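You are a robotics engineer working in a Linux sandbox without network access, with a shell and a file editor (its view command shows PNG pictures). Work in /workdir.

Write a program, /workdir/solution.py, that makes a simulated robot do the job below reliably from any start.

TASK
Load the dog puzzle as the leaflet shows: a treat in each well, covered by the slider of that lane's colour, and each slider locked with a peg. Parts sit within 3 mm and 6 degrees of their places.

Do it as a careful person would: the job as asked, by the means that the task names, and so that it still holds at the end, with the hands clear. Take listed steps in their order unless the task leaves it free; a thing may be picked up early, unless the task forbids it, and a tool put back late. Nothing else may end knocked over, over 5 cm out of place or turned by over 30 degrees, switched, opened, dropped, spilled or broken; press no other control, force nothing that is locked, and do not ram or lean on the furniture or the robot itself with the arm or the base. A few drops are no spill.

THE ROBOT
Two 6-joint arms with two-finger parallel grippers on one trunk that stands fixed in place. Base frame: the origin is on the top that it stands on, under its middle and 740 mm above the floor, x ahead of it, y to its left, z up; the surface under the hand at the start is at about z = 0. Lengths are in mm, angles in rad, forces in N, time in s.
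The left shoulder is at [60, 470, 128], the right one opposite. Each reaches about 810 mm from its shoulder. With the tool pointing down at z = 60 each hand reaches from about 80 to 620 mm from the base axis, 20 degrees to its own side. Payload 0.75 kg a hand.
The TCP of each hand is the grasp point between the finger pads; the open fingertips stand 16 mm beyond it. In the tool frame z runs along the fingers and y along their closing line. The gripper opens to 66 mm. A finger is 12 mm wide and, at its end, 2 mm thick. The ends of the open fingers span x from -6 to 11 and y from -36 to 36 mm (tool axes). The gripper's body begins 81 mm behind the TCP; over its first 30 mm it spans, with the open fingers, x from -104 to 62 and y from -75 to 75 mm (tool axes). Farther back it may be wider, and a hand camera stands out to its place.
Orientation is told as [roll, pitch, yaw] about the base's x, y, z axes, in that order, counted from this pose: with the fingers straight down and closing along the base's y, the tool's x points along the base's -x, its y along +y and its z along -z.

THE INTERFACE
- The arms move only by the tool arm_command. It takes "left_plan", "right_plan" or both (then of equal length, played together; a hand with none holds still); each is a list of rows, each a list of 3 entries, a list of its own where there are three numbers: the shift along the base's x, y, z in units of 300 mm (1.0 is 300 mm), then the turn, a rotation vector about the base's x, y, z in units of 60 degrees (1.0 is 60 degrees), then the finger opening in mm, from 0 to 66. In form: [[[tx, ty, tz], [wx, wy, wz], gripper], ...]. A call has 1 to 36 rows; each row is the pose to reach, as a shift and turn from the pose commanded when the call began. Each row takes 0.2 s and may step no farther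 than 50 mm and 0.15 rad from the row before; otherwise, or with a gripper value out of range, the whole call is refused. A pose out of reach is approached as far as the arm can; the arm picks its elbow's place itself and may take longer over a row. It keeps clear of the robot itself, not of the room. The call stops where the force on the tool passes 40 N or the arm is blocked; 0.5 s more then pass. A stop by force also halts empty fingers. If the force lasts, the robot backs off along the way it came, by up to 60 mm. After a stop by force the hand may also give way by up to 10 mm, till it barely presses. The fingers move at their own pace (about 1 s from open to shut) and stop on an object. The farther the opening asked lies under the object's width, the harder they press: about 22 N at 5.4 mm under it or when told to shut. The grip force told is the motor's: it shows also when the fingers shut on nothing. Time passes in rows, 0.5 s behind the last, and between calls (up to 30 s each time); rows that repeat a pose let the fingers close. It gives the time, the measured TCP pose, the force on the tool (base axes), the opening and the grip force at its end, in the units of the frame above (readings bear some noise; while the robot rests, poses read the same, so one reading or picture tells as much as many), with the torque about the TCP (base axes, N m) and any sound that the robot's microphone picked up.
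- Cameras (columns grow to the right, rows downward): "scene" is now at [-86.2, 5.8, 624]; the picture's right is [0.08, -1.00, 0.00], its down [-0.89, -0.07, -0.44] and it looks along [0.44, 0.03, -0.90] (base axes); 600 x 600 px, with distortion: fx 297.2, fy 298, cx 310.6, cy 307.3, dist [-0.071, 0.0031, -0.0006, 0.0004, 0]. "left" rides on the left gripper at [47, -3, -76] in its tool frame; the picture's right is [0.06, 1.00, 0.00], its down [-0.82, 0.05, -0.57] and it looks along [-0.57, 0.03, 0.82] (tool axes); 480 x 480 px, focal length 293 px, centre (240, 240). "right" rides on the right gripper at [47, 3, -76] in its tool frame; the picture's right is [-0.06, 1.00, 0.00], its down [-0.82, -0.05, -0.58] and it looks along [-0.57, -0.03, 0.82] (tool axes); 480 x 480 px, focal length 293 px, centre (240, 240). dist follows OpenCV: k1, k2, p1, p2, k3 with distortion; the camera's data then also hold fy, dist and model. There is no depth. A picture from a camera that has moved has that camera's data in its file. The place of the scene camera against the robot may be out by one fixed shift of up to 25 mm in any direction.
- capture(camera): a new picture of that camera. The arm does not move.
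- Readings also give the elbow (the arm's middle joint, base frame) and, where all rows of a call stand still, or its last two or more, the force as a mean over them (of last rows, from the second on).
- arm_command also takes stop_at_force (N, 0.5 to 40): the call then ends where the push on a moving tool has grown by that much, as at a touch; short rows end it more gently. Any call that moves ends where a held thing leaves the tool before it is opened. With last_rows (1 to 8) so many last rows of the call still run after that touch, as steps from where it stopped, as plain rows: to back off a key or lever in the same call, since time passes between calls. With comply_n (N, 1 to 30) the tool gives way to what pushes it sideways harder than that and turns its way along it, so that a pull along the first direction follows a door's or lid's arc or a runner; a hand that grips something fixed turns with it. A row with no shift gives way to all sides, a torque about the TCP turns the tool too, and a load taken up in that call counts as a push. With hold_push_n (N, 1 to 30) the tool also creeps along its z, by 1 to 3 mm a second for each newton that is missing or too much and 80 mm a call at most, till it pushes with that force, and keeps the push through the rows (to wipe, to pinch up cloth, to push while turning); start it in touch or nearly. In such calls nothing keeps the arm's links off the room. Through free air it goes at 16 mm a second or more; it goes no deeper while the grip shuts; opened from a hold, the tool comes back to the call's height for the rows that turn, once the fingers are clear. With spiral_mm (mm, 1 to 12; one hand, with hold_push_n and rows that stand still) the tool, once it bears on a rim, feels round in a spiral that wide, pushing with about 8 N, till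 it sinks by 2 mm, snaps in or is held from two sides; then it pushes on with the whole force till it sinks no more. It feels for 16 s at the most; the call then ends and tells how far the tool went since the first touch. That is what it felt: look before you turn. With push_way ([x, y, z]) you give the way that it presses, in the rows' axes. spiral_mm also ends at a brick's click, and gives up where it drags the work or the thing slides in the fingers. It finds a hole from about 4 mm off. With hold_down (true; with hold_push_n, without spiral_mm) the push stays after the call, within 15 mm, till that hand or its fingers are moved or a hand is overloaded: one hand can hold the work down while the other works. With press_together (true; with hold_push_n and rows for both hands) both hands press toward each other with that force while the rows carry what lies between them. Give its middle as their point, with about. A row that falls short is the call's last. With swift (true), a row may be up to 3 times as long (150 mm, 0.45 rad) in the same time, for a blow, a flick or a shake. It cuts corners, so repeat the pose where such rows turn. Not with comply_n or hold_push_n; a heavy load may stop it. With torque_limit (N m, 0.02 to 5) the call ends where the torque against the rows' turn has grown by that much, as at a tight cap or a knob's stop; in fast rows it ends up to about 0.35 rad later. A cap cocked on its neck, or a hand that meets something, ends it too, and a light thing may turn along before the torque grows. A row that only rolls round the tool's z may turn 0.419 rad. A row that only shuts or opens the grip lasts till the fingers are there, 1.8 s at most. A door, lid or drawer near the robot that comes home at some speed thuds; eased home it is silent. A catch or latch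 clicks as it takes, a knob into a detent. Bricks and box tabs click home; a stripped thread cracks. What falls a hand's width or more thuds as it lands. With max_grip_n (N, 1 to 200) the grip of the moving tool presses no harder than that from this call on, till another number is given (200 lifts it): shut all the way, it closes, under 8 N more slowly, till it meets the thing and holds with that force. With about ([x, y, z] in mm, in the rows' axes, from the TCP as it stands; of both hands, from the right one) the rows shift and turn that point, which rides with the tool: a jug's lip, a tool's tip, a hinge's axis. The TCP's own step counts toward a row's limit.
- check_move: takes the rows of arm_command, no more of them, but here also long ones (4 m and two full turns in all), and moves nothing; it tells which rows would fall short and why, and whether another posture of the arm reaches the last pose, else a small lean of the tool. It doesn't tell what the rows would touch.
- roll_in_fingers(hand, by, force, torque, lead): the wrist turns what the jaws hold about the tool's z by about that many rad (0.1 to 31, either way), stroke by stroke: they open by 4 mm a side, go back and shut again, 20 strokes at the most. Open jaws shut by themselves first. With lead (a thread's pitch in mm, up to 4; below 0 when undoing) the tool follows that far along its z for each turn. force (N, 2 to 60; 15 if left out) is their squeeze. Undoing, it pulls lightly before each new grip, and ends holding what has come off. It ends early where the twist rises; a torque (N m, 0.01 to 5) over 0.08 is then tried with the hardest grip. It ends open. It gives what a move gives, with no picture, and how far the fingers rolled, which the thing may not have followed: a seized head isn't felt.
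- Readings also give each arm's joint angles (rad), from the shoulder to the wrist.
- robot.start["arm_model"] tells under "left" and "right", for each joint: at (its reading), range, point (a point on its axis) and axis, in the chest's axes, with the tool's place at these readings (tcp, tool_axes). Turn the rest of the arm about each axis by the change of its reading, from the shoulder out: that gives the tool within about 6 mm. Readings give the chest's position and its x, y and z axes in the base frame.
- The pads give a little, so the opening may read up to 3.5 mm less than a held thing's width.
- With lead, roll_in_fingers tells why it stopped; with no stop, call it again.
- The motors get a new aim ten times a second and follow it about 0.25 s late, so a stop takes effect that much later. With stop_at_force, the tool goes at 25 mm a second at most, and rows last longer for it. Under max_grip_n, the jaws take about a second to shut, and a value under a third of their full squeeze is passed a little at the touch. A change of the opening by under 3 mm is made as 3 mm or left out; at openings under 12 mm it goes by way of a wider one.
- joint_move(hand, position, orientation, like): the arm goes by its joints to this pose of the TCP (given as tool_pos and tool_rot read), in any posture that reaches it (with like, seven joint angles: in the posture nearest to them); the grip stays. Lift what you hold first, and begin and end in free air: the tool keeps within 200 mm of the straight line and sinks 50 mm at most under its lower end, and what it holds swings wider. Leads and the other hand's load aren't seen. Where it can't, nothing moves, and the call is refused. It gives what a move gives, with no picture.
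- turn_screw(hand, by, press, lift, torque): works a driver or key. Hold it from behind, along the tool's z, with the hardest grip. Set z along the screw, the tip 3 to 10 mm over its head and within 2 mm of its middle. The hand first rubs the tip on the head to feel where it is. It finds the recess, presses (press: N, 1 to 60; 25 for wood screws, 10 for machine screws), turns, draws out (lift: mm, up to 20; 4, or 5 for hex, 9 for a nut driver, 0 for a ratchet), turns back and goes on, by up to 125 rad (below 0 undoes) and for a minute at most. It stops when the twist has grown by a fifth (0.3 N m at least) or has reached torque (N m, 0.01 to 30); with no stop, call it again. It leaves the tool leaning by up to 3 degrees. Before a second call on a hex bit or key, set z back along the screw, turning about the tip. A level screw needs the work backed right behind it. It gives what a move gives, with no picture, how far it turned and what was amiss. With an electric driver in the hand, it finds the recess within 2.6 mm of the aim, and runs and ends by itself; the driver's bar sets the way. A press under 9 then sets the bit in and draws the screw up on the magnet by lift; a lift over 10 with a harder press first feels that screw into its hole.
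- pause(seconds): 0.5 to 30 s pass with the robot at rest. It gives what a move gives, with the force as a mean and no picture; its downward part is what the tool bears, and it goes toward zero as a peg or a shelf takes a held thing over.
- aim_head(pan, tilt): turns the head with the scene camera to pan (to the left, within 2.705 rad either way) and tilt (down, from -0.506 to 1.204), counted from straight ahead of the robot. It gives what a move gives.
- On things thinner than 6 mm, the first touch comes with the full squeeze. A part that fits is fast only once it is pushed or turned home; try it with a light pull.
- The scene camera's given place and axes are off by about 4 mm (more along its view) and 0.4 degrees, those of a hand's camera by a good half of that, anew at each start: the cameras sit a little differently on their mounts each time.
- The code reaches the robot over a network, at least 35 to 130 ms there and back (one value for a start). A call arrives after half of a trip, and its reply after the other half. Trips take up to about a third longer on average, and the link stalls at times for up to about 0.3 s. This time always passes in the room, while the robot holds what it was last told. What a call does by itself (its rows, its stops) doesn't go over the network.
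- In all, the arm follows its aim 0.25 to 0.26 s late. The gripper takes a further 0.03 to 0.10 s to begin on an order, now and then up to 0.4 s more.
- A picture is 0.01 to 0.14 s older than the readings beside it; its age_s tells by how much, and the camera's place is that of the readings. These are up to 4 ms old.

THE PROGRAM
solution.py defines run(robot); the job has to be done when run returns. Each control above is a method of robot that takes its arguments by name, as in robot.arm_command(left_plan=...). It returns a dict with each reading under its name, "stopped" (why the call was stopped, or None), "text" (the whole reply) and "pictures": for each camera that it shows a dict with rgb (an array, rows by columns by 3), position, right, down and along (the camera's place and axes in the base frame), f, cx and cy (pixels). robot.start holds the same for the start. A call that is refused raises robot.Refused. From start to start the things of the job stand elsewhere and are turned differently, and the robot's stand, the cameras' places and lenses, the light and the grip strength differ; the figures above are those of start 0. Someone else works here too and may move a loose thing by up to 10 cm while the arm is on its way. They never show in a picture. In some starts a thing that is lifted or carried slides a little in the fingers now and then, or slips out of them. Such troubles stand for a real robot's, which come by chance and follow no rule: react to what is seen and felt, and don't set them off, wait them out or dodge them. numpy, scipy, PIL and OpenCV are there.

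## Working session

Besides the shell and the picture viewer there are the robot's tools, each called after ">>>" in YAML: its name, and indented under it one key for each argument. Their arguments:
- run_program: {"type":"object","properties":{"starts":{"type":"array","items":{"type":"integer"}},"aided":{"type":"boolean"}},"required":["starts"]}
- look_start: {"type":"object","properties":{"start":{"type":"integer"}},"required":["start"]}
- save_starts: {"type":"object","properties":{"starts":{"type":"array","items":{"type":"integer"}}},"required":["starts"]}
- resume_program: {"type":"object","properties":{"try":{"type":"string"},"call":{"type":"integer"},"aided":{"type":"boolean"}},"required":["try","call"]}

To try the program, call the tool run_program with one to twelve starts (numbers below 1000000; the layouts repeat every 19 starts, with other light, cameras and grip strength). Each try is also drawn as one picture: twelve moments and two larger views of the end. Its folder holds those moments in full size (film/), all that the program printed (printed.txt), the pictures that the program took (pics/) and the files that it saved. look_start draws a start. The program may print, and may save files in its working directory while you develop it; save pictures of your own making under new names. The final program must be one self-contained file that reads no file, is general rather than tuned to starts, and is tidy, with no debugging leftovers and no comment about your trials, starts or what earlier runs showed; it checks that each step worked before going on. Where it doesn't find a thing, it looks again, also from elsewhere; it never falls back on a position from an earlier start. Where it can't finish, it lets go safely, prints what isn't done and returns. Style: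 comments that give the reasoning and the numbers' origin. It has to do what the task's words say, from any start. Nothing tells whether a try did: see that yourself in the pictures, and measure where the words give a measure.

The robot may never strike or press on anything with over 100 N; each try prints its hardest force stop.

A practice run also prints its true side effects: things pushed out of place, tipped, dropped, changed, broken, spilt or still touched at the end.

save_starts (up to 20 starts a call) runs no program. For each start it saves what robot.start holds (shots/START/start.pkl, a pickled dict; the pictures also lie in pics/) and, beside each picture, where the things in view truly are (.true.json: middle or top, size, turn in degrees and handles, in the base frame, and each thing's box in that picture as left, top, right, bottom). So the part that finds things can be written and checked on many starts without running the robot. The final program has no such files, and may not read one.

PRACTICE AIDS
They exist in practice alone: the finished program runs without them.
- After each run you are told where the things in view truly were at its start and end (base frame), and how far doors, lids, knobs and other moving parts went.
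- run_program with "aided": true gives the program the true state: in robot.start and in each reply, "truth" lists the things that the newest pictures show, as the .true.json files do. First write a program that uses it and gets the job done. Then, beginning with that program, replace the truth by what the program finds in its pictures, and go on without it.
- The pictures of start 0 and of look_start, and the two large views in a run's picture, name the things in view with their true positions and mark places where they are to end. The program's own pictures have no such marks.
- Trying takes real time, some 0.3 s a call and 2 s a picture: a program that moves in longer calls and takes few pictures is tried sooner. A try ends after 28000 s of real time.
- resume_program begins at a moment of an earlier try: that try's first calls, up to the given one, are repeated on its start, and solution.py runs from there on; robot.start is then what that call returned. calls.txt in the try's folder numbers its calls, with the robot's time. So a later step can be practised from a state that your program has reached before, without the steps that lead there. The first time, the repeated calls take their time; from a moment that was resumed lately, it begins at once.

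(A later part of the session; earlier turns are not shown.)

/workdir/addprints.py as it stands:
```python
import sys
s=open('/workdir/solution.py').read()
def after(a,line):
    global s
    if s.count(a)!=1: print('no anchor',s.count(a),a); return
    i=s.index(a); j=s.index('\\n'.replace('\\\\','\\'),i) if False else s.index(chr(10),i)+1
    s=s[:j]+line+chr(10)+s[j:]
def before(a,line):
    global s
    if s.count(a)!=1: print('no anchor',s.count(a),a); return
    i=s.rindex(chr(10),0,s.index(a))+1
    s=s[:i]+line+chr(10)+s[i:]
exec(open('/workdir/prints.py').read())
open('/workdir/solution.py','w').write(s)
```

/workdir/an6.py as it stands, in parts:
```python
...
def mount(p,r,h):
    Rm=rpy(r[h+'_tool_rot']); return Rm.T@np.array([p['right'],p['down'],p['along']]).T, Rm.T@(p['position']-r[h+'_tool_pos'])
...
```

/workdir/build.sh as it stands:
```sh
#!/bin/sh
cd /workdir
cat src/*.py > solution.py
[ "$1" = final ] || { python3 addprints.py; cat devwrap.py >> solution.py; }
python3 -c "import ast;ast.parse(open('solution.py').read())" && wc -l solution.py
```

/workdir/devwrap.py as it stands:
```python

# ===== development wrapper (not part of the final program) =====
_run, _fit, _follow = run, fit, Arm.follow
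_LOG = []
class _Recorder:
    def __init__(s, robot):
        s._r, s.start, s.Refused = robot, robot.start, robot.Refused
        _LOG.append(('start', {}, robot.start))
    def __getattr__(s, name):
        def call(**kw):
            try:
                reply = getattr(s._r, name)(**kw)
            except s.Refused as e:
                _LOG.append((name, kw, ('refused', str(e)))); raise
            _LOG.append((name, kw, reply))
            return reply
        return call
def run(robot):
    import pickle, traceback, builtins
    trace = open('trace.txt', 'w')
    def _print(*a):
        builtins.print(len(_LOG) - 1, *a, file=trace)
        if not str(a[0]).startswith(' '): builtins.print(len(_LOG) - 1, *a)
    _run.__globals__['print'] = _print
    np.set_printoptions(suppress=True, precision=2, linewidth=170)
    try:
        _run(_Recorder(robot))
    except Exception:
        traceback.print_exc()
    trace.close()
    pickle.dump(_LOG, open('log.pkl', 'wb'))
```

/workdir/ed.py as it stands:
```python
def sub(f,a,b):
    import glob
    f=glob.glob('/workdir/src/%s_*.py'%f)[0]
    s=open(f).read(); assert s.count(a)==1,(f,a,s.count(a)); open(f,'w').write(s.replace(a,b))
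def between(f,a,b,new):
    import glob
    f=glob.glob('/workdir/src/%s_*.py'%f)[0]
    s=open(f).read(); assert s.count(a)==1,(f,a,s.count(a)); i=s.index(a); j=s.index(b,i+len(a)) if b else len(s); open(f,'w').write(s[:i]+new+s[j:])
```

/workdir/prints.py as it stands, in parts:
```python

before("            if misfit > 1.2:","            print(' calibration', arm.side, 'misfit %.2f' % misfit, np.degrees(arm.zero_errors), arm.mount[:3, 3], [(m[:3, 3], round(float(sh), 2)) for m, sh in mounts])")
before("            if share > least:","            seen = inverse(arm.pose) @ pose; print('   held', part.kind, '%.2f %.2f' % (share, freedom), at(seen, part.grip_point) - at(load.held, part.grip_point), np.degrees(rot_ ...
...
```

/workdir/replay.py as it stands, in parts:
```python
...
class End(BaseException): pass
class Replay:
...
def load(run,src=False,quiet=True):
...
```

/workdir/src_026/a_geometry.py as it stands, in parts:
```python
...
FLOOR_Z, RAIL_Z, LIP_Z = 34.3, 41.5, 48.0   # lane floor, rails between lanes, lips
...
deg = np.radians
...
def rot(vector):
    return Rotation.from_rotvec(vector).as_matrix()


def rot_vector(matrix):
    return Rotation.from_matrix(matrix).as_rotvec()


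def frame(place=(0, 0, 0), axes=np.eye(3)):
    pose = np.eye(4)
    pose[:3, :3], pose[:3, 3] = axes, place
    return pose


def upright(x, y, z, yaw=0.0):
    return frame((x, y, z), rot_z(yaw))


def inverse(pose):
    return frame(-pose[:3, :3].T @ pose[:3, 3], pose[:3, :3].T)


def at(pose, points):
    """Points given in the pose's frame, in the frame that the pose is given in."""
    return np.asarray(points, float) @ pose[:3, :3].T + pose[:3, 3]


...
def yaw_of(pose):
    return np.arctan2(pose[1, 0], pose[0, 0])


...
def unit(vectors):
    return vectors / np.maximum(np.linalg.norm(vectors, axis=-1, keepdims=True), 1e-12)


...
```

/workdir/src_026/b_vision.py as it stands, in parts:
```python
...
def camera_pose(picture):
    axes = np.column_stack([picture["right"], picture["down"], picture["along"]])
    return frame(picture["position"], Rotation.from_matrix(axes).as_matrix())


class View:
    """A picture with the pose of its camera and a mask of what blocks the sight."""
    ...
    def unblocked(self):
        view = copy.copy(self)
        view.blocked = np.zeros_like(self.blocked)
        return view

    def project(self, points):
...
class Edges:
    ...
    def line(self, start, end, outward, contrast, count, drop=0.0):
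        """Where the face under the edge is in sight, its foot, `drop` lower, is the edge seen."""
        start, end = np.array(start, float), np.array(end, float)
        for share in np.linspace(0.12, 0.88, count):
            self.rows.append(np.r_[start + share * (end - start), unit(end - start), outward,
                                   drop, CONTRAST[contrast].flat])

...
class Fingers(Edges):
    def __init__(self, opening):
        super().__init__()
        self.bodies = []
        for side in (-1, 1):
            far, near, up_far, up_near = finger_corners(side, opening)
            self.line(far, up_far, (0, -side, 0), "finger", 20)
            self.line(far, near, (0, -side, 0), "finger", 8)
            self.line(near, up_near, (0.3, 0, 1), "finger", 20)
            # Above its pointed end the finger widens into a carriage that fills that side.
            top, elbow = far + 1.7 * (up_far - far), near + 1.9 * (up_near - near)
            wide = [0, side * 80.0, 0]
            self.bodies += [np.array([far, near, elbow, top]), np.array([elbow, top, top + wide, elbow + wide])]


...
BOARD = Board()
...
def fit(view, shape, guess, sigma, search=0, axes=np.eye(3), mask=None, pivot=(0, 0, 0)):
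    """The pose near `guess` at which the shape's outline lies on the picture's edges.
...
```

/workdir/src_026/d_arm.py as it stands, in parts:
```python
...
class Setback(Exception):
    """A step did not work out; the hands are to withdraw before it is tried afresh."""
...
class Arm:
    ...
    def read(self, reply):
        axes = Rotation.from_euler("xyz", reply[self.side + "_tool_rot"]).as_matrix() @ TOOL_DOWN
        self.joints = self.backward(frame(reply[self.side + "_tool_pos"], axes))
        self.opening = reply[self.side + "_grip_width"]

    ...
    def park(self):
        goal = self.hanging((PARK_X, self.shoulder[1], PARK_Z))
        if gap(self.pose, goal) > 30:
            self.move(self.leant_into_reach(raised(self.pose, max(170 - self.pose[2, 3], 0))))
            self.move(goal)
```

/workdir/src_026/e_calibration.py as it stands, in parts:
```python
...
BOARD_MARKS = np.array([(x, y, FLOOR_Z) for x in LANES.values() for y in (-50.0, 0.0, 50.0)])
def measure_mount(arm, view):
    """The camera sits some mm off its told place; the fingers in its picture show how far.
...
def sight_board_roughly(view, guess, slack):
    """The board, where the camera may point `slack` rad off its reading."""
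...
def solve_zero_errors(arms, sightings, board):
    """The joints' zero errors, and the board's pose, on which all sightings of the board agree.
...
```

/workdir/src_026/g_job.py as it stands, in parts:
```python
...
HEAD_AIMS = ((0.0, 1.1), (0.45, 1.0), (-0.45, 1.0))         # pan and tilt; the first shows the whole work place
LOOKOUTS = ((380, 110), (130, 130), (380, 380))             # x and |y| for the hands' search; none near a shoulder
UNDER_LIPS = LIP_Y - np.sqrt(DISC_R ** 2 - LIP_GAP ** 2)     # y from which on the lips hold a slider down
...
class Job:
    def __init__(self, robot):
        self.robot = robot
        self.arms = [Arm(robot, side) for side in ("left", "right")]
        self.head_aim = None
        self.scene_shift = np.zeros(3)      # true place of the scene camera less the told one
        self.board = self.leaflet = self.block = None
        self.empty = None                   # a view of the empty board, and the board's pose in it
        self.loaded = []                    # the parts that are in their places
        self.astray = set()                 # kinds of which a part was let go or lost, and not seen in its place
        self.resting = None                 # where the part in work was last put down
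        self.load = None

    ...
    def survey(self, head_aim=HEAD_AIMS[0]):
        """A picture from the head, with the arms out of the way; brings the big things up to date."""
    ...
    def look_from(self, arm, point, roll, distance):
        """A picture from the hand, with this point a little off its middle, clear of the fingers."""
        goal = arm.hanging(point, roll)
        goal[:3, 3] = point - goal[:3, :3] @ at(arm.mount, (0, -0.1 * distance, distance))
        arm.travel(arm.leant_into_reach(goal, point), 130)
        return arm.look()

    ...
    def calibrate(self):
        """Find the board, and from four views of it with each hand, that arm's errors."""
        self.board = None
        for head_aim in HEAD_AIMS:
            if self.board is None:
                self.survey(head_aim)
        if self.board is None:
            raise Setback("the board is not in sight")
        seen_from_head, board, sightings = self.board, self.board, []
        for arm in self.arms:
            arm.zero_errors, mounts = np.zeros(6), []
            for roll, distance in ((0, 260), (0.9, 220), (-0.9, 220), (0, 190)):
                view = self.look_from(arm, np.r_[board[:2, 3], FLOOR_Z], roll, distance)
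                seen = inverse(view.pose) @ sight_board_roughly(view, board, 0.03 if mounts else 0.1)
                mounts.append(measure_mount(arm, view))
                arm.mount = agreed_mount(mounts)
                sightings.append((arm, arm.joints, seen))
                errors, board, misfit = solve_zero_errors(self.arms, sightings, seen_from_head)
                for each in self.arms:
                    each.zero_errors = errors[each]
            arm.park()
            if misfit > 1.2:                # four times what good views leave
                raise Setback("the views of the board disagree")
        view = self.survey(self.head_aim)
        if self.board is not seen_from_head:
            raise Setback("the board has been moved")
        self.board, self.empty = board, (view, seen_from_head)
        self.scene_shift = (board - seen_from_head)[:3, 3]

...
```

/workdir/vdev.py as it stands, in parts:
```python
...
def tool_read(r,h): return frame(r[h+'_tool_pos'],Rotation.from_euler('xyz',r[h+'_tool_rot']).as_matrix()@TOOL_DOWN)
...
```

```bash
cd /workdir; grep calibration runs/027_start412010/trace.txt; echo; grep calibration runs/027_start412004/trace.txt runs/027_start412002/trace.txt runs/027_start412003/trace.txt | cut -c1-330; CROP=0 timeout 300 python replay.py 027_start412010/ 8:21; cp v/m.png v/a.png; timeout 200 python replay.py 027_start412004/ 0:16; cp v/m.png v/b.png
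```

```text
21  calibration left misfit 1.27 [-2.55  0.76 -3.1   1.07  1.29  0.59] [ 43.4   -6.58 -62.23] [(array([ 43.47,  -6.58, -62.48]), 0.86), (array([ 43.45,  -6.5 , -62.46]), 0.81), (array([ 47.26,  -3.38, -73.55]), 0.75), (array([ 43.4 ,  -6.58, -62.23]), 0.88)]
21 calibration: the views of the board disagree
39  calibration left misfit 1.26 [-2.7   0.7  -3.04  1.17  1.54  0.29] [ 43.44  -6.55 -62.36] [(array([ 47.25,  -3.34, -73.55]), 0.96), (array([ 43.46,  -6.54, -62.46]), 0.85), (array([ 43.99,   0.1 , -63.72]), 0.81), (array([ 43.44,  -6.55, -62.36]), 0.89)]
39 calibration: the views of the board disagree
56  calibration left misfit 1.26 [-2.55  0.69 -3.01  1.16  1.44  0.56] [ 43.44  -6.55 -62.37] [(array([ 47.25,  -3.34, -73.55]), 0.94), (array([ 43.46,  -6.54, -62.46]), 0.85), (array([ 43.97,   0.12, -63.64]), 0.79), (array([ 43.44,  -6.55, -62.37]), 0.89)]
56 calibration: the views of the board disagree
73  calibration left misfit 1.19 [-2.71  0.63 -2.92  1.12  1.41  0.29] [ 43.44  -6.56 -62.35] [(array([ 47.29,  -3.37, -73.66]), 0.91), (array([ 43.47,  -6.52, -62.48]), 0.85), (array([ 43.99,   0.14, -63.72]), 0.81), (array([ 43.44,  -6.56, -62.35]), 0.9)]
90  calibration right misfit 1.19 [ 1.53 -0.01  0.3  -3.56  0.15 -3.74] [ 44.71   1.38 -72.53] [(array([ 44.71,   1.38, -72.53]), 0.95), (array([ 41.18,   4.68, -61.64]), 0.81), (array([ 44.72,   1.38, -72.54]), 0.93), (array([ 44.7 ,   1.36, -72.56]), 0.92)]

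runs/027_start412004/trace.txt:9 calibration: the board is not where it was
runs/027_start412004/trace.txt:15 calibration: the board is not where it was
runs/027_start412004/trace.txt:21 calibration: the board is not where it was
runs/027_start412004/trace.txt:27 calibration: the board is not where it was
runs/027_start412004/trace.txt:33 calibration: the board is not where it was
runs/027_start412004/trace.txt:39 calibration: the board is not where it was
runs/027_start412002/trace.txt:26  calibration left misfit 0.17 [ 0.04  0.1  -0.04  0.53  2.32  1.32] [ 47.24  -2.88 -76.15] [(array([ 47.23,  -2.9 , -76.07]), 0.85), (array([ 43.41,  -6.09, -64.67]), 0.86), (array([ 47.18,  -2.91, -76.05]), 0.85), (array([ 47.24,  -2.88, -76.15]), 1.0)]
runs/027_start412002/trace.txt:42  calibration right misfit 0.18 [-0.05 -0.18  0.11  2.88 -2.04  0.72] [ 45.3    1.53 -71.89] [(array([ 45.34,   1.58, -71.98]), 0.76), (array([ 45.3 ,   1.51, -71.86]), 0.84), (array([ 45.31,   1.55, -71.86]), 0.94), (array([ 45.3 ,   1.53, -71.89]), 0.98)]
runs/027_start412003/trace.txt:22  calibration left misfit 0.17 [ 0.28 -0.38  0.38 -1.92  1.63  0.26] [ 44.31  -2.47 -74.01] [(array([ 44.33,  -2.49, -74.16]), 0.9), (array([ 44.31,  -2.47, -74.01]), 0.99), (array([ 44.31,  -2.45, -73.97]), 0.96), (array([ 44.33,  -2.45, -73.93]), 0.92)]
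runs/027_start412003/trace.txt:41  calibration right misfit 0.19 [ 1.24  0.32  0.12 -2.68  1.34  0.57] [ 52.33   4.32 -79.03] [(array([ 52.31,   4.33, -78.99]), 0.99), (array([ 52.37,   4.3 , -78.9 ]), 0.8), (array([ 52.35,   4.35, -79.09]), 0.99), (array([ 52.33,   4.32, -79.03]), 1.0)]
```

View /workdir/v/a.png

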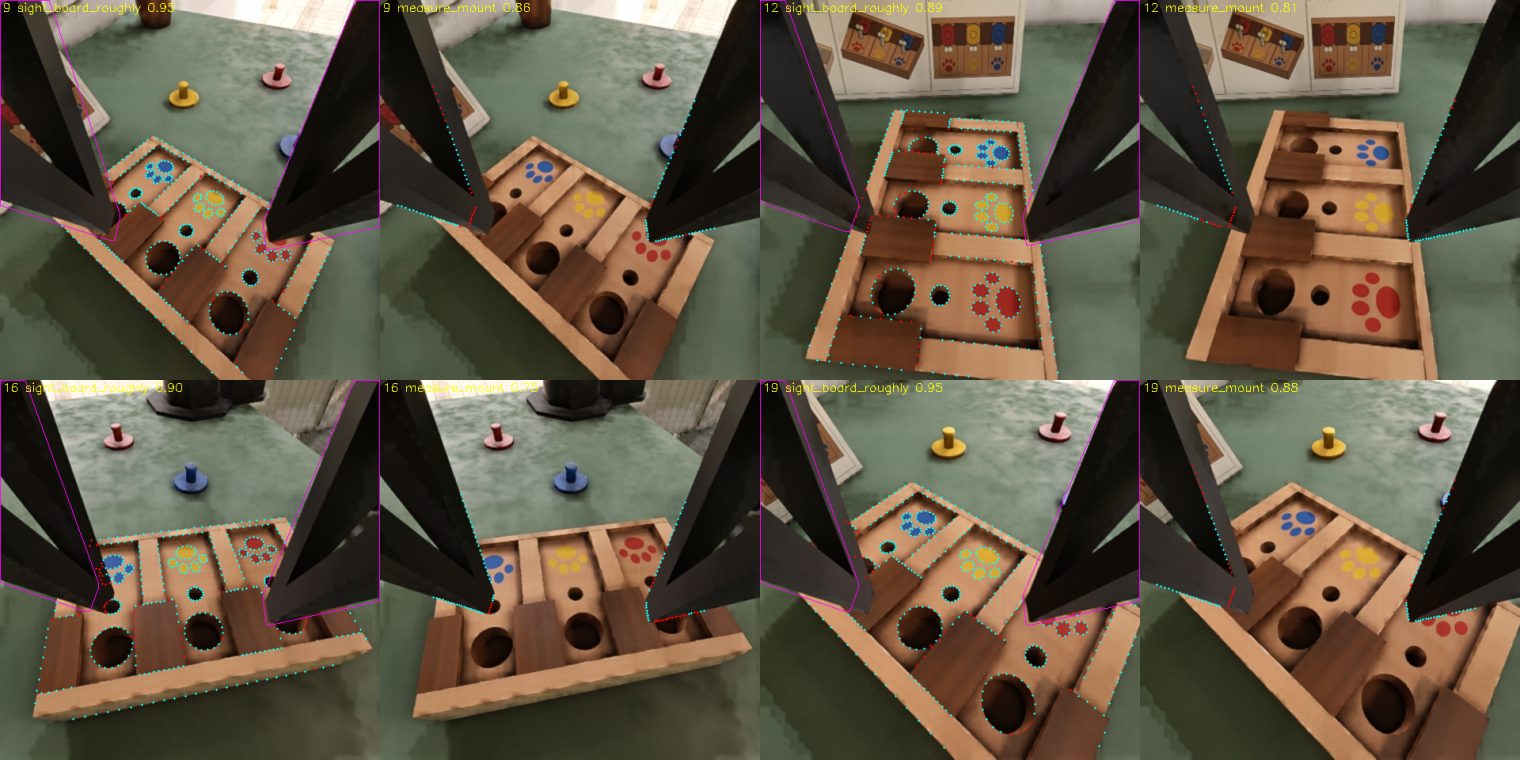

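View /workdir/v/b.png

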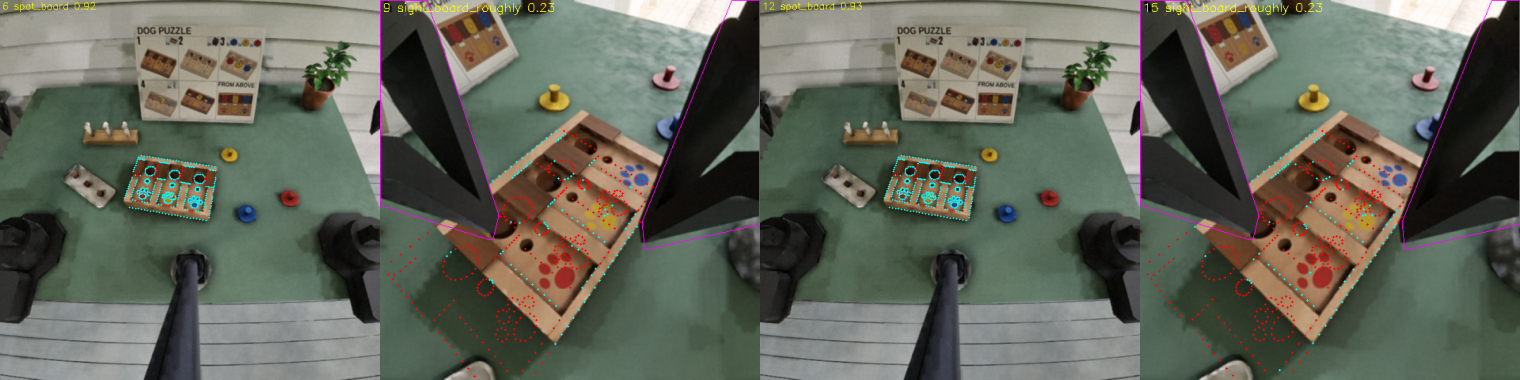

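```bash
cd /workdir && cat > mcol.py <<'E'
"""calibration views of every try, from the saved pictures"""
from vdev import *
import os,re
out={}
for d in sorted(glob.glob('runs/0[12]*')):
    n=int(d[5:8]); start=d.split('start')[1]
    if n<13 or n in (22,23,24,25): continue
    if os.path.exists(d+'/log.pkl') and n>=13 or n==26:
        for side in ('left','right'):
            F=sorted(glob.glob(d+'/pics/*_%s.png'%side))[1:5]
            if len(F)<4 or (start,side) in out or start=='412004' and n==27: continue
            if start=='412004' and side=='left': F=sorted(glob.glob(d+'/pics/*_left.png'))[4:8]
            P=[]
            for f in F:
                j=json.load(open(f[:-3]+'json')); j['rgb']=cv2.imread(f)[...,::-1].copy(); P.append(j)
            out[start,side]=(d,P)
pickle.dump(out,open('cache/mounts.pkl','wb')); print(len(out)); print({k:v for k,v in P[0].items() if k!='rgb'})
s=pickle.load(open('shots/0/start.pkl','rb'))
for side in ('left','right'): print(inverse(tool_read(s,side))@camera_pose(s['pictures'][side]))
s=pickle.load(open('shots/5/start.pkl','rb'))
for side in ('left','right'): print(inverse(tool_read(s,side))@camera_pose(s['pictures'][side]))
E
timeout 300 python mcol.py; cat > mdbg.py <<'E'
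from replay import *
D=load('027_start412010/')
for i in (9,12,16,19):
    print(i,[(round(float(f['share']),2),(inverse(f['pose'])@f['view'].pose)[:3,3].round(1).tolist()) for f in D['fits'] if f['i']==i and f['by']=='measure_mount'])
E
sed -i 's/^D=load.*/import replay\nR0=replay.Replay.__getattr__\ndef ga(s,n):\n    if s.i>22: raise replay.End("cut")\n    return R0(s,n)\nreplay.Replay.__getattr__=ga\nD=load("027_start412010\/")/' mdbg.py; timeout 200 python mdbg.py
```

```text
104
{'position': [207.4, -112.4, 264.6], 'right': [-0.8922, 0.4516, 0.0015], 'down': [0.369, 0.7269, 0.5791], 'along': [0.2604, 0.5173, -0.8152], 'f': 293.4, 'cx': 240.0, 'cy': 240.0, 'age_s': 0.016}
[[  0.06  -0.82  -0.57  46.47]
 [  1.     0.05   0.03  -2.82]
 [  0.    -0.58   0.82 -76.02]
 [  0.     0.     0.     1.  ]]
[[ -0.06  -0.82  -0.58  47.42]
 [  1.    -0.05  -0.04   1.74]
 [  0.    -0.58   0.82 -75.11]
 [  0.     0.     0.     1.  ]]
[[  0.06  -0.82  -0.57  47.05]
 [  1.     0.05   0.03  -2.84]
 [ -0.    -0.57   0.82 -76.36]
 [  0.     0.     0.     1.  ]]
[[ -0.06  -0.82  -0.57  47.08]
 [  1.    -0.05  -0.03   3.91]
 [ -0.    -0.57   0.82 -74.87]
 [  0.     0.     0.     1.  ]]
cutTraceback (most recent call last):
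  File "/workdir/mdbg.py", line 10, in <module>
    print(i,[(round(float(f['share']),2),(inverse(f['pose'])@f['view'].pose)[:3,3].round(1).tolist()) for f in D['fits'] if f['i']==i and f['by']=='measure_mount'])
                                          ^^^^^^^
NameError: name 'inverse' is not defined. Did you mean: 'reversed'?
```

```bash
cd /workdir && sed -i '1a from vdev import inverse' mdbg.py && timeout 200 python mdbg.py; cat > mtest.py <<'E'
from vdev import *
import sys,types
M=pickle.load(open('cache/mounts.pkl','rb')); s0=pickle.load(open('shots/0/start.pkl','rb'))
NOM={side:inverse(tool_read(s0,side))@camera_pose(s0['pictures'][side]) for side in ('left','right')}
def cands(view,side,search=24):
    F=Fingers(65.9); out=[]
    for back in np.arange(-10,11,2.5):
        pose,share=fit(view,F,frame(back*view.pose[:3,2]),(4,4,4,1e-4,1e-4,0.01),search,view.pose[:3,:3],pivot=NOM[side][:3,3])
        out.append((share,(inverse(pose)@view.pose)[:3,3],pose))
    return sorted(out,key=lambda c:-c[0])
if __name__=='__main__':
    k=int(sys.argv[1]); res={}
    for key in list(M)[k::2]:
        d,P=M[key]; side=key[1]
        comp=dict(P[0],rgb=np.max([p['rgb'] for p in P],axis=0))
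        c=cands(View(comp,NOM[side]),side)
        alt=[x for x in c if np.linalg.norm(x[1]-c[0][1])>1.5]
        res[key]=dict(best=c[0][:2],n=len(c)-len(alt),alt=alt[0][:2] if alt else None)
        print(key,'%.2f'%c[0][0],c[0][1].round(1),len(c)-len(alt),'alt',('%.2f'%alt[0][0],(alt[0][1]-c[0][1]).round(1).tolist()) if alt else None,flush=True)
    pickle.dump(res,open('cache/mtest%d.pkl'%k,'wb'))
E
(echo 0; echo 1) | OMP_NUM_THREADS=1 timeout 560 xargs -P2 -n1 python mtest.py > mtest.txt; wc -l mtest.txt; sort -k3,3 mtest.txt | head -14; grep 412010 mtest.txt
```

```text
cut
9 [(0.86, [43.5, -6.6, -62.5]), (0.83, [47.3, -3.4, -73.7]), (0.83, [47.3, -3.3, -73.7]), (0.84, [47.3, -3.3, -73.7]), (0.84, [47.3, -3.3, -73.7]), (0.84, [47.3, -3.3, -73.7]), (0.66, [48.9, -2.0, -78.6]), (0.67, [49.0, -2.0, -78.9]), (0.65, [48.8, -2.2, -78.1])]
12 [(0.62, [39.4, -9.9, -51.0]), (0.73, [42.3, -7.4, -59.3]), (0.81, [43.5, -6.5, -62.5]), (0.81, [43.5, -6.5, -62.5]), (0.81, [43.5, -6.5, -62.5]), (0.81, [43.5, -6.5, -62.5]), (0.78, [47.3, -3.3, -73.6]), (0.65, [47.2, -3.4, -73.3]), (0.77, [47.3, -3.3, -73.6])]
16 [(0.74, [40.9, -3.2, -53.9]), (0.74, [40.9, -3.2, -53.9]), (0.61, [41.6, -8.2, -57.0]), (0.64, [44.3, -0.7, -61.6]), (0.66, [43.7, -0.5, -64.9]), (0.66, [43.7, -0.5, -64.9]), (0.66, [43.7, -0.5, -65.0]), (0.75, [47.3, -3.4, -73.5]), (0.75, [47.3, -3.4, -73.5])]
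19 [(0.71, [40.8, -3.2, -53.9]), (0.71, [40.8, -3.2, -53.9]), (0.88, [43.4, -6.6, -62.2]), (0.88, [43.4, -6.6, -62.2]), (0.88, [43.4, -6.6, -62.2]), (0.88, [43.4, -6.6, -62.3]), (0.88, [43.4, -6.6, -62.3]), (0.75, [47.3, -3.3, -73.7]), (0.75, [47.3, -3.3, -73.7])]
104 mtest.txt
('412008', 'left') 0.97 [ 45.2  -1.2 -71.3] 5 alt ('0.72', [1.5, -1.4, -4.6])
('20008', 'left') 0.98 [ 52.3  -0.6 -79.5] 5 alt ('0.85', [-3.8, -3.1, 10.9])
('412010', 'right') 0.98 [ 44.7   1.5 -72.3] 5 alt ('0.68', [2.3, -2.2, -7.2])
('6006', 'right') 0.98 [ 47.6   4.6 -76. ] 5 alt ('0.92', [-3.1, -3.4, 9.7])
('1', 'right') 0.99 [ 45.    2.5 -71.8] 5 alt ('0.72', [1.5, 1.6, -4.7])
('12012', 'right') 0.99 [ 49.9  -0.4 -76.7] 5 alt ('0.80', [-3.6, -3.1, 10.1])
('20006', 'right') 0.99 [ 46.4   5.1 -75.5] 5 alt ('0.91', [-3.0, -3.4, 9.5])
('20011', 'left') 0.99 [ 45.8  -2.4 -77.8] 5 alt ('0.89', [-3.6, -3.1, 11.3])
('30013', 'left') 0.99 [ 47.4  -1.7 -77.4] 5 alt ('0.88', [-3.7, -3.2, 11.2])
('412004', 'right') 0.99 [ 43.8   4.6 -75.2] 4 alt ('0.82', [-2.9, -3.4, 9.7])
('412009', 'left') 0.99 [ 46.9  -1.5 -74. ] 4 alt ('0.88', [-3.6, -3.3, 11.0])
('412010', 'left') 0.99 [ 47.3  -3.  -73.4] 6 alt ('0.88', [-3.8, -3.2, 11.2])
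('412011', 'left') 0.99 [ 49.   -4.6 -76. ] 7 alt ('0.92', [-3.1, 3.3, 9.4])
('6006', 'left') 0.99 [ 50.9  -2.2 -78.2] 5 alt ('0.86', [-3.2, 3.0, 9.2])
('412010', 'right') 0.98 [ 44.7   1.5 -72.3] 5 alt ('0.68', [2.3, -2.2, -7.2])
('412010', 'left') 0.99 [ 47.3  -3.  -73.4] 6 alt ('0.88', [-3.8, -3.2, 11.2])
```

```bash
cd /workdir && cat > mstat.py <<'E'
import pickle,numpy as np
np.set_printoptions(suppress=True,precision=2,linewidth=170)
R={}
for k in (0,1): R.update(pickle.load(open('cache/mtest%d.pkl'%k,'rb')))
m=np.array([r['best'][0]-(r['alt'][0] if r['alt'] else 0) for r in R.values()]); print('margins',np.sort(m)[:10],'least best',np.sort([r['best'][0] for r in R.values()])[:5],'fewest starts that find it',np.sort([r['n'] for r in R.values()])[:8])
for side in ('left','right'):
    X=np.array([r['best'][1] for k,r in R.items() if k[1]==side]); print(side,X.mean(0),X.std(0),X.min(0),X.max(0))
E
python mstat.py; cp mtest.txt mtest_a.txt
python - <<'E'
from ed import *
sub('b',"""            self.line(far, near, (0, -side, 0), "finger", 8)""","""            self.line(far, near, (0, -side, 0), "finger", 20)""")
E
(echo 0; echo 1) | OMP_NUM_THREADS=1 timeout 500 xargs -P2 -n1 python mtest.py > mtest.txt; cp cache/mtest0.pkl /tmp/m0.pkl; python mstat.py; python - <<'E'
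import re,numpy as np
def rd(f): return {l.split(')')[0]:np.array(re.search(r'\[(.*?)\]',l)[1].split(),float) for l in open('/workdir/'+f)}
a,b=rd('mtest_a.txt'),rd('mtest.txt'); d=np.array([b[k]-a[k] for k in a]); print('change',d.mean(0).round(2),d.std(0).round(2),abs(d).max(0))
E
```

```text
margins [0.06 0.07 0.08 0.08 0.08 0.08 0.09 0.09 0.1  0.1 ] least best [0.97 0.98 0.98 0.98 0.99] fewest starts that find it [4 4 4 4 4 4 4 4]
left [ 47.52  -2.74 -75.38] [2.05 1.56 2.68] [ 43.05  -7.33 -82.03] [ 52.29   0.37 -70.96]
right [ 47.09   2.84 -75.25] [2.25 1.52 2.36] [ 42.7   -0.44 -79.03] [ 52.44   6.26 -70.76]
margins [0.12 0.17 0.17 0.17 0.17 0.17 0.18 0.18 0.18 0.18] least best [0.94 0.95 0.98 0.98 0.98] fewest starts that find it [3 4 4 4 4 4 4 4]
left [ 47.52  -2.72 -75.4 ] [2.04 1.56 2.67] [ 43.05  -7.31 -82.02] [ 52.29   0.42 -71.02]
right [ 47.09   2.83 -75.29] [2.25 1.52 2.35] [ 42.7   -0.45 -79.03] [ 52.46   6.25 -70.82]
change [ 0.01  0.   -0.02] [0.03 0.05 0.05] [0.1 0.1 0.1]
```

```bash
cd /workdir && cat > bcol.py <<'E'
import replay,sys,pickle
from replay import *
R0=replay.Replay.__getattr__
def ga(s,n):
    if s.i>(50 if '412004' not in sys.argv[1] else 9): raise replay.End("cut")
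    return R0(s,n)
replay.Replay.__getattr__=ga
D=load(sys.argv[1]+'/'); by={}
for f in D['fits']:
    if f['by']=='sight_board_roughly': by.setdefault(f['i'],[]).append(f)
out=[]
for n,(i,F) in enumerate(list(by.items())[:8]):
    v=F[0]['view']; out.append(dict(run=sys.argv[1],n=n,pic=list(D['log'][i][2]['pictures'].values())[0],pose=v.pose,blocked=v.blocked,guess=F[2]['guess'],true=F[-1]['pose'],share=F[-1]['share']))
pickle.dump(out,open('cache/bcol_%s.pkl'%sys.argv[1],'wb'))
E
ls runs | grep -E '^(017|018|019|020|021|027)' | OMP_NUM_THREADS=1 timeout 500 xargs -P2 -n1 python bcol.py >/dev/null; cat > bstat.py <<'E'
from vdev import *
C=sum((pickle.load(open(f,'rb')) for f in sorted(glob.glob('cache/bcol_*.pkl'))),[])
for c in C: c['view']=View(c['pic'],c['pose']); c['view'].blocked=c['blocked']
if __name__=='__main__':
    A={}
    for c in C:
        v=c['view']
        if c['share']<.5:
            eye=v.pose[:3,3]; best=(None,0)
            for dx in (-60,-30,0,30,60):
                for dy in (-60,-30,0,30,60):
                    r=fit(v,BOARD,frame((dx,dy,0))@c['guess'],(15,15,15,.1,.1,.1),24,pivot=at(inverse(c['guess']),eye))
                    if r[1]>best[1]: best=r
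            c['true'],c['share']=fit(v,BOARD,best[0],(10,10,10,.05,.05,.05)); pickle.dump([{k:x for k,x in c.items() if k!='view'}],open('cache/bcol_%s.pkl'%c['run'],'wb'))
        d=(v.project(at(c['true'],BOARD_MARKS))-v.project(at(c['guess'],BOARD_MARKS))).mean(0)
        r=np.degrees(v.pose[:3,:3].T@rot_vector(c['true'][:3,:3]@c['guess'][:3,:3].T))
        A.setdefault(c['n']%4 if c['n']!=4 else 4,[]).append((np.abs(d).max(),abs(r[2]),np.linalg.norm(r),c['share']))
        if '412004' in c['run']: print('412004',d,r,c['share'])
    for n,a in sorted(A.items()):
        a=np.array(a); print(n,len(a),'px',np.sort(a[:,0])[::-1][:6],'twist',np.sort(a[:,1])[::-1][:4],'turn',np.sort(a[:,2])[::-1][:4],'share',np.sort(a[:,3])[:3])
E
timeout 300 python bstat.py
```

```text
412004 [-0.4  16.07] [-1.52  1.53  1.42] 0.9397321428571429
0 38 px [43.88 32.42 28.87 28.55 27.94 26.93] twist [6.2  5.36 5.18 4.8 ] turn [6.92 6.72 5.69 5.65] share [0.88 0.88 0.89]
1 74 px [10.4   9.75  8.83  7.65  7.49  6.95] twist [0.66 0.59 0.39 0.37] turn [1.59 1.16 0.99 0.98] share [0.84 0.87 0.88]
2 74 px [7.41 6.61 6.11 2.99 1.98 1.74] twist [0.59 0.43 0.4  0.34] turn [0.84 0.73 0.67 0.62] share [0.86 0.87 0.88]
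3 74 px [80.42 75.56  3.03  1.25  0.7   0.64] twist [1.62 0.45 0.28 0.26] turn [2.02 1.27 0.54 0.54] share [0.83 0.86 0.86]
4 37 px [30.36 28.22 26.33 19.09 17.47 16.17] twist [6.06 5.24 5.12 4.93] turn [6.8  5.68 5.25 5.2 ] share [0.89 0.9  0.9 ]
```

```bash
cd /workdir && cat > btest.py <<'E'
from bstat import *
import sys,time
first=[c for c in C if c['n'] in (0,4)]
def old(view,guess,slack=0.1):
    try: return sight_board_roughly(view,guess,slack)
    except Setback: return None
def multi(view,guess,search,twists,backs):
    eye,axis=view.pose[:3,3],view.pose[:3,2]; fits=[]
    for twist,back in itertools.product(twists,backs):
        turn=rot(twist*axis)
        fits.append(fit(view,BOARD,frame(eye-turn@eye+back*axis,turn)@guess,(15,15,15,.1,.1,.1),search,pivot=at(inverse(guess),eye)))
    fits.sort(key=lambda f:-f[1])
    pose,share=fit(view,BOARD,fits[0][0],(10,10,10,.05,.05,.05))
    return pose if share>.5 else None
def ok(c,p): return p is not None and np.abs(at(p,BOARD_MARKS)-at(c['true'],BOARD_MARKS)).max()<3
if __name__=='__main__':
    if sys.argv[1]=='z':
        Z=[]
        for c in first:
            e=c['pose'][:3,3]; dist=[np.linalg.norm(at(c[k],(0,0,FLOOR_Z))-e) for k in ('guess','true')]
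            g0=frame((0,0,-c['guess'][2,3]))@c['guess']
            Z.append((c['guess'][2,3],dist[0]-dist[1],np.linalg.norm(at(g0,(0,0,FLOOR_Z))-e)-dist[1]))
            if '412004' in c['run']: print('412004',Z[-1],'with z=0:',ok(c,old(c['view'],g0)))
        Z=np.array(Z); print('z',np.sort(abs(Z[:,0]))[::-1][:6],'range error',np.sort(abs(Z[:,1]))[::-1][:6],'with z=0',np.sort(abs(Z[:,2]))[::-1][:6])
E
OMP_NUM_THREADS=1 timeout 300 python btest.py z
```

```text
412004 (np.float64(13.024884206329938), np.float64(-30.13230464713223), np.float64(-18.84991805861921)) with z=0: True
z [22.95 22.84 21.62 20.06 18.82 18.64] range error [30.13 29.11 28.8  28.74 28.74 28.07] with z=0 [18.85 15.32 15.25 13.07 12.66 11.66]
```

```bash
cd /workdir && cat > btest2.py <<'E'
from btest import *
k=int(sys.argv[1]); rng=np.random.default_rng(k); res=collections.defaultdict(list); T=collections.defaultdict(float)
V={'old':lambda v,g:old(v,g),
   '3x5,s60':lambda v,g:multi(v,g,60,np.arange(-2,3)*.06,(-20,0,20))}
for c in first[k::2]:
    for rep in range(2):
        eye=c['pose'][:3,3]; wrist=eye+np.array([0,0,120])
        turn=rot(unit(rng.normal(size=3))*deg(rng.uniform(4,8))); a=rng.uniform(0,6.28)
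        g=frame((28*np.cos(a),28*np.sin(a),rng.uniform(-10,10)))@frame(wrist-turn@wrist,turn)@c['true']
        px=np.abs((c['view'].project(at(c['true'],BOARD_MARKS))-c['view'].project(at(g,BOARD_MARKS))).mean(0)).max()
        for n,f in V.items():
            t=time.time(); p=f(c['view'],g); T[n]+=time.time()-t
            res[n].append((1 if ok(c,p) else 0 if p is None else -1,int(px)))
for n,r in res.items(): print(n,'ok',sum(x==1 for x,_ in r),'of',len(r),'wrong',sum(x==-1 for x,_ in r),'missed at px',sorted(p for x,p in r if x!=1),'s %.1f'%(T[n]/len(r)))
E
(echo 0; echo 1) | OMP_NUM_THREADS=1 timeout 570 xargs -P2 -n1 python btest2.py
```

```text
old ok 58 of 70 wrong 5 missed at px [55, 62, 64, 64, 65, 65, 65, 66, 76, 81, 82, 88] s 0.4
3x5,s60 ok 69 of 70 wrong 1 missed at px [81] s 1.8
old ok 54 of 72 wrong 9 missed at px [50, 53, 53, 55, 63, 64, 66, 66, 66, 67, 73, 77, 77, 78, 78, 84, 85, 93] s 0.4
3x5,s60 ok 67 of 72 wrong 3 missed at px [77, 78, 84, 85, 93] s 1.8
```

```bash
cd /workdir && python - <<'E'
from ed import *
between('e',"def measure_mount(arm, view):","def solve_zero_errors",'''def measure_mount(arm, views):
    """The camera's pose in the tool frame.  It sits some mm off its told place; the fingers show how far.

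    They are the same in all views while the ground changes, so with each pixel
    taken at its brightest they stand out even where one view has black behind them.
    """
    view = views[0].unblocked()
    view.pose = arm.mount
    view.rgb, view.log = np.max([(each.rgb, each.log) for each in views], axis=0)
    fingers, axes = Fingers(arm.opening), arm.mount[:3, :3]
    pose, share = max((fit(view, fingers, frame(back * axes[:, 2]), (4, 4, 4, 1e-4, 1e-4, 0.01), 24, axes,
                           pivot=arm.mount[:3, 3])
                       for back in np.arange(-10, 11, 2.5)), key=lambda found: found[1])
    if share < 0.85:                        # a fit to the edge between a finger's faces misses its tip: a sixth
        raise Setback(f"the {arm.side} fingers do not show clearly")
    return inverse(pose) @ arm.mount


def sight_board_roughly(view, guess):
    """The board, before the arm's errors are known.

    The wrist's 6 degrees and the scene camera's 25 mm together shift it by up to
    70 px; they also twist it and change its distance, which a search by shifts misses.
    """
    eye, axis = view.pose[:3, 3], view.pose[:3, 2]
    fits = []
    for twist, back in itertools.product(deg(3.5) * np.arange(-2, 3), (-20, 0, 20)):
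        turn = rot(twist * axis)
        fits.append(fit(view, BOARD, frame(eye - turn @ eye + back * axis, turn) @ guess,
                        (15, 15, 15, 0.1, 0.1, 0.1), 80, pivot=at(inverse(guess), eye)))
    pose = max(fits, key=lambda found: found[1])[0]
    pose, share = fit(view, BOARD, pose, (10, 10, 10, 0.05, 0.05, 0.05))
    if share < 0.72:                        # a fit that is off by one lane still finds two lanes of three
        raise Setback("the board is not where it was")
    return pose


''')
E
cat > btest3.py <<'E'
from btest import *
import vdev
k=int(sys.argv[1]); rng=np.random.default_rng(k); res=[]; f0=vdev.fit; last=[0]
def f1(*a,**kw):
    r=f0(*a,**kw); last[0]=r[1]; return r
vdev.fit=f1; t=time.time()
for c in first[k::2]:
    for rep in range(3):
        eye=c['pose'][:3,3]; wrist=eye+np.array([0,0,120])
        turn=rot(unit(rng.normal(size=3))*deg(rng.uniform(4,8))); a=rng.uniform(0,6.28)
        g=frame((28*np.cos(a),28*np.sin(a),rng.uniform(-10,10)))@frame(wrist-turn@wrist,turn)@c['true'] if rep else frame((0,0,-c['guess'][2,3]))@c['guess']
        px=np.abs((c['view'].project(at(c['true'],BOARD_MARKS))-c['view'].project(at(g,BOARD_MARKS))).mean(0)).max()
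        try: p=sight_board_roughly(c['view'],g)
        except Setback: p=None
        res.append((1 if ok(c,p) else 0 if p is None else -1,int(px),round(float(last[0]),2)))
print('ok',sum(r[0]==1 for r in res),'of',len(res),'others',[r for r in res if r[0]!=1],'least good share',min(r[2] for r in res if r[0]==1),'s %.1f'%((time.time()-t)/len(res)))
E
(echo 0; echo 1) | OMP_NUM_THREADS=1 timeout 570 xargs -P2 -n1 python btest3.py
```

```text
ok 108 of 108 others [] least good share 0.88 s 3.5xargs: python: terminated by signal 9
```

```bash
cd /workdir && OMP_NUM_THREADS=1 timeout 500 python btest3.py 1; cat runs/01[4-9]*/trace.txt runs/02*/trace.txt | grep -o 'misfit [0-9.]*' | sort -k2 -n -r | head -24 | tr '\n' ' '; cat runs/01[4-9]*/trace.txt runs/02*/trace.txt | grep -c misfit; free -m | head -2
```

```text
ok 105 of 105 others [] least good share 0.89 s 2.8
misfit 1.27 misfit 1.26 misfit 1.26 misfit 1.19 misfit 1.19 misfit 0.41 misfit 0.38 misfit 0.34 misfit 0.33 misfit 0.32 misfit 0.32 misfit 0.32 misfit 0.31 misfit 0.31 misfit 0.30 misfit 0.30 misfit 0.29 misfit 0.29 misfit 0.29 misfit 0.29 misfit 0.28 misfit 0.27 misfit 0.27 misfit 0.27 77
               total        used        free      shared  buff/cache   available
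Mem:            3984         410        3428          13         370        3574
```

```bash
cd /workdir && for s in 412002 412003; do echo $s; ls runs/026_start$s/pics/*.png | xargs -n1 basename | sed 's/.png//' | tr '\n' ' '; echo; done; sed -n 1,3p runs/026_start412002/calls.txt
```

```text
412002
000_left 000_right 000_scene 007_scene 012_left 017_left 022_left 027_left 036_right 040_right 045_right 050_right 054_scene 055_scene 058_left 063_left 072_left 079_left 086_left 098_left 119_left 123_scene 126_left 131_left 134_left 140_left 146_left 149_left 169_left 174_scene 177_left 181_left 186_left 191_left 197_left 200_left 218_left 222_scene 225_right 229_right 233_right 239_right 244_right 247_right 258_right 262_right 267_right 271_right 274_scene 277_right 281_right 284_right 291_right 296_right 300_right 309_right 313_right 317_right 321_right 325_scene 329_right 333_right 336_right 344_right 350_right 353_right 361_right 366_right 370_right 374_right 378_scene 381_left 385_left 388_left 393_left 399_left 420_scene 423_left 427_left 430_left 435_left 440_left 445_left 461_left 466_scene 469_left 472_left 475_left 480_left 485_left 489_left 499_left 503_scene 506_left 509_left 514_left 519_left 524_left 527_left 537_left 541_scene 545_left 549_scene 553_right 
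412003
000_left 000_right 000_scene 007_scene 010_left 014_left 019_left 024_left 032_right 037_right 042_right 047_right 052_scene 053_scene 057_left 062_left 070_left 076_left 083_left 087_left 105_left 110_scene 115_left 119_left 125_left 132_left 138_left 143_left 154_left 159_scene 163_left 168_left 173_left 180_left 185_left 190_left 208_left 213_scene 217_right 221_right 225_right 230_right 235_right 241_right 257_right 261_right 265_right 270_right 273_scene 276_right 281_right 287_right 296_right 302_right 306_right 331_scene 335_right 339_right 343_right 349_right 355_right 358_right 373_right 377_right 381_right 385_right 390_scene 393_right 397_right 404_right 409_right 423_scene 427_right 435_left 441_left 446_left 452_left 456_left 467_left 471_left 475_left 479_left 482_scene 485_left 488_left 492_left 497_left 502_left 505_left 519_left 522_scene 526_left 530_left 534_left 539_left 544_left 549_left 562_left 565_scene 569_left 573_left 578_left 583_left 588_left 598_left 610_left 613_scene 619_right 623_scene 626_left 
1 0.8 s arm_command
2 3.5 s arm_command
3 4.3 s arm_command
```

```bash
cd /workdir && python - <<'E'
from ed import *
between('g',"        seen_from_head, board, sightings = self.board, self.board, []","        view = self.survey(self.head_aim)\n",'''        seen_from_head, sightings = self.board, []
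        board = upright(*seen_from_head[:2, 3], 0, yaw_of(seen_from_head))
        spin = next(self.spins)
        for arm in self.arms:
            arm.zero_errors, views = np.zeros(6), []
            for roll, distance in CALIBRATION_VIEWS:
                view = self.look_from(arm, np.r_[board[:2, 3], FLOOR_Z], roll + spin, distance)
                sightings.append((arm, arm.joints, inverse(view.pose) @ sight_board_roughly(view, board)))
                views.append(view)
                if len(views) == len(CALIBRATION_VIEWS):
                    arm.mount = measure_mount(arm, views)
                errors, board, misfit = solve_zero_errors(self.arms, sightings, seen_from_head)
                for each in self.arms:
                    each.zero_errors = errors[each]
            arm.park()
            if misfit > 0.8:                # twice the most that the error of measuring leaves
                raise Setback("the views of the board disagree")
''')
sub('g',"LOOKOUTS = (","CALIBRATION_VIEWS = ((0, 260), (0.9, 220), (-0.9, 220), (0, 190))   # roll, and distance from the board\nLOOKOUTS = (")
sub('g',"        self.head_aim = None\n","        self.head_aim = None\n        self.spins = itertools.cycle((0.0, 0.35, -0.35))    # a repeated calibration looks from other sides\n")
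s=open('prints.py').read()
i=s.index('before("            if misfit'); j=s.index('\n',i)
s=s[:i]+'''before("            if misfit > 0.8:","            print(' calibration', arm.side, 'misfit %.2f' % misfit, np.degrees(arm.zero_errors), arm.mount[:3, 3])")'''+s[j:]
open('prints.py','w').write(s)
E
./build.sh; python - <<'E'
import cv2,numpy as np
def im(r,n): 
    a=cv2.imread(f'/workdir/runs/026_start{r}/pics/{n}.png'); a=a[::-1,::-1] if 'scene' not in n else a
    a=cv2.resize(a,(400,400),interpolation=cv2.INTER_AREA); cv2.putText(a,f'{r} {n}',(3,14),0,.5,(0,255,255),1); return a
cv2.imwrite('/workdir/v/m.png',np.vstack([np.hstack([im(412002,n) for n in ('393_left','399_left','440_left','445_left')]),np.hstack([im(412003,n) for n in ('302_right','306_right','355_right','358_right')])]))
E
grep -n capture runs/026_start412002/calls.txt | sed -n 58,72p | tr '\n' ';'; echo; grep -n capture runs/026_start412003/calls.txt | sed -n 42,54p | tr '\n' ';'
```

```text
1542 solution.py
292:292 345.6 s capture;296:296 350.1 s capture;299:299 352.6 s capture;306:306 360.1 s capture;312:312 368.2 s capture;315:315 370.6 s capture;323:323 378.8 s capture;327:327 383.2 s capture;331:331 387.8 s capture;335:335 392.1 s capture;339:339 398.9 s capture;342:342 403.2 s capture;346:346 406.4 s capture;349:349 408.9 s capture;354:354 414.7 s capture;
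225:225 263.8 s capture;229:229 267.9 s capture;233:233 272.2 s capture;237:237 276.4 s capture;240:240 281.1 s capture;243:243 286.2 s capture;248:248 290.8 s capture;254:254 295.9 s capture;262:262 303.9 s capture;268:268 310.0 s capture;271:271 312.4 s capture;295:295 339.3 s capture;299:299 345.0 s capture;
```

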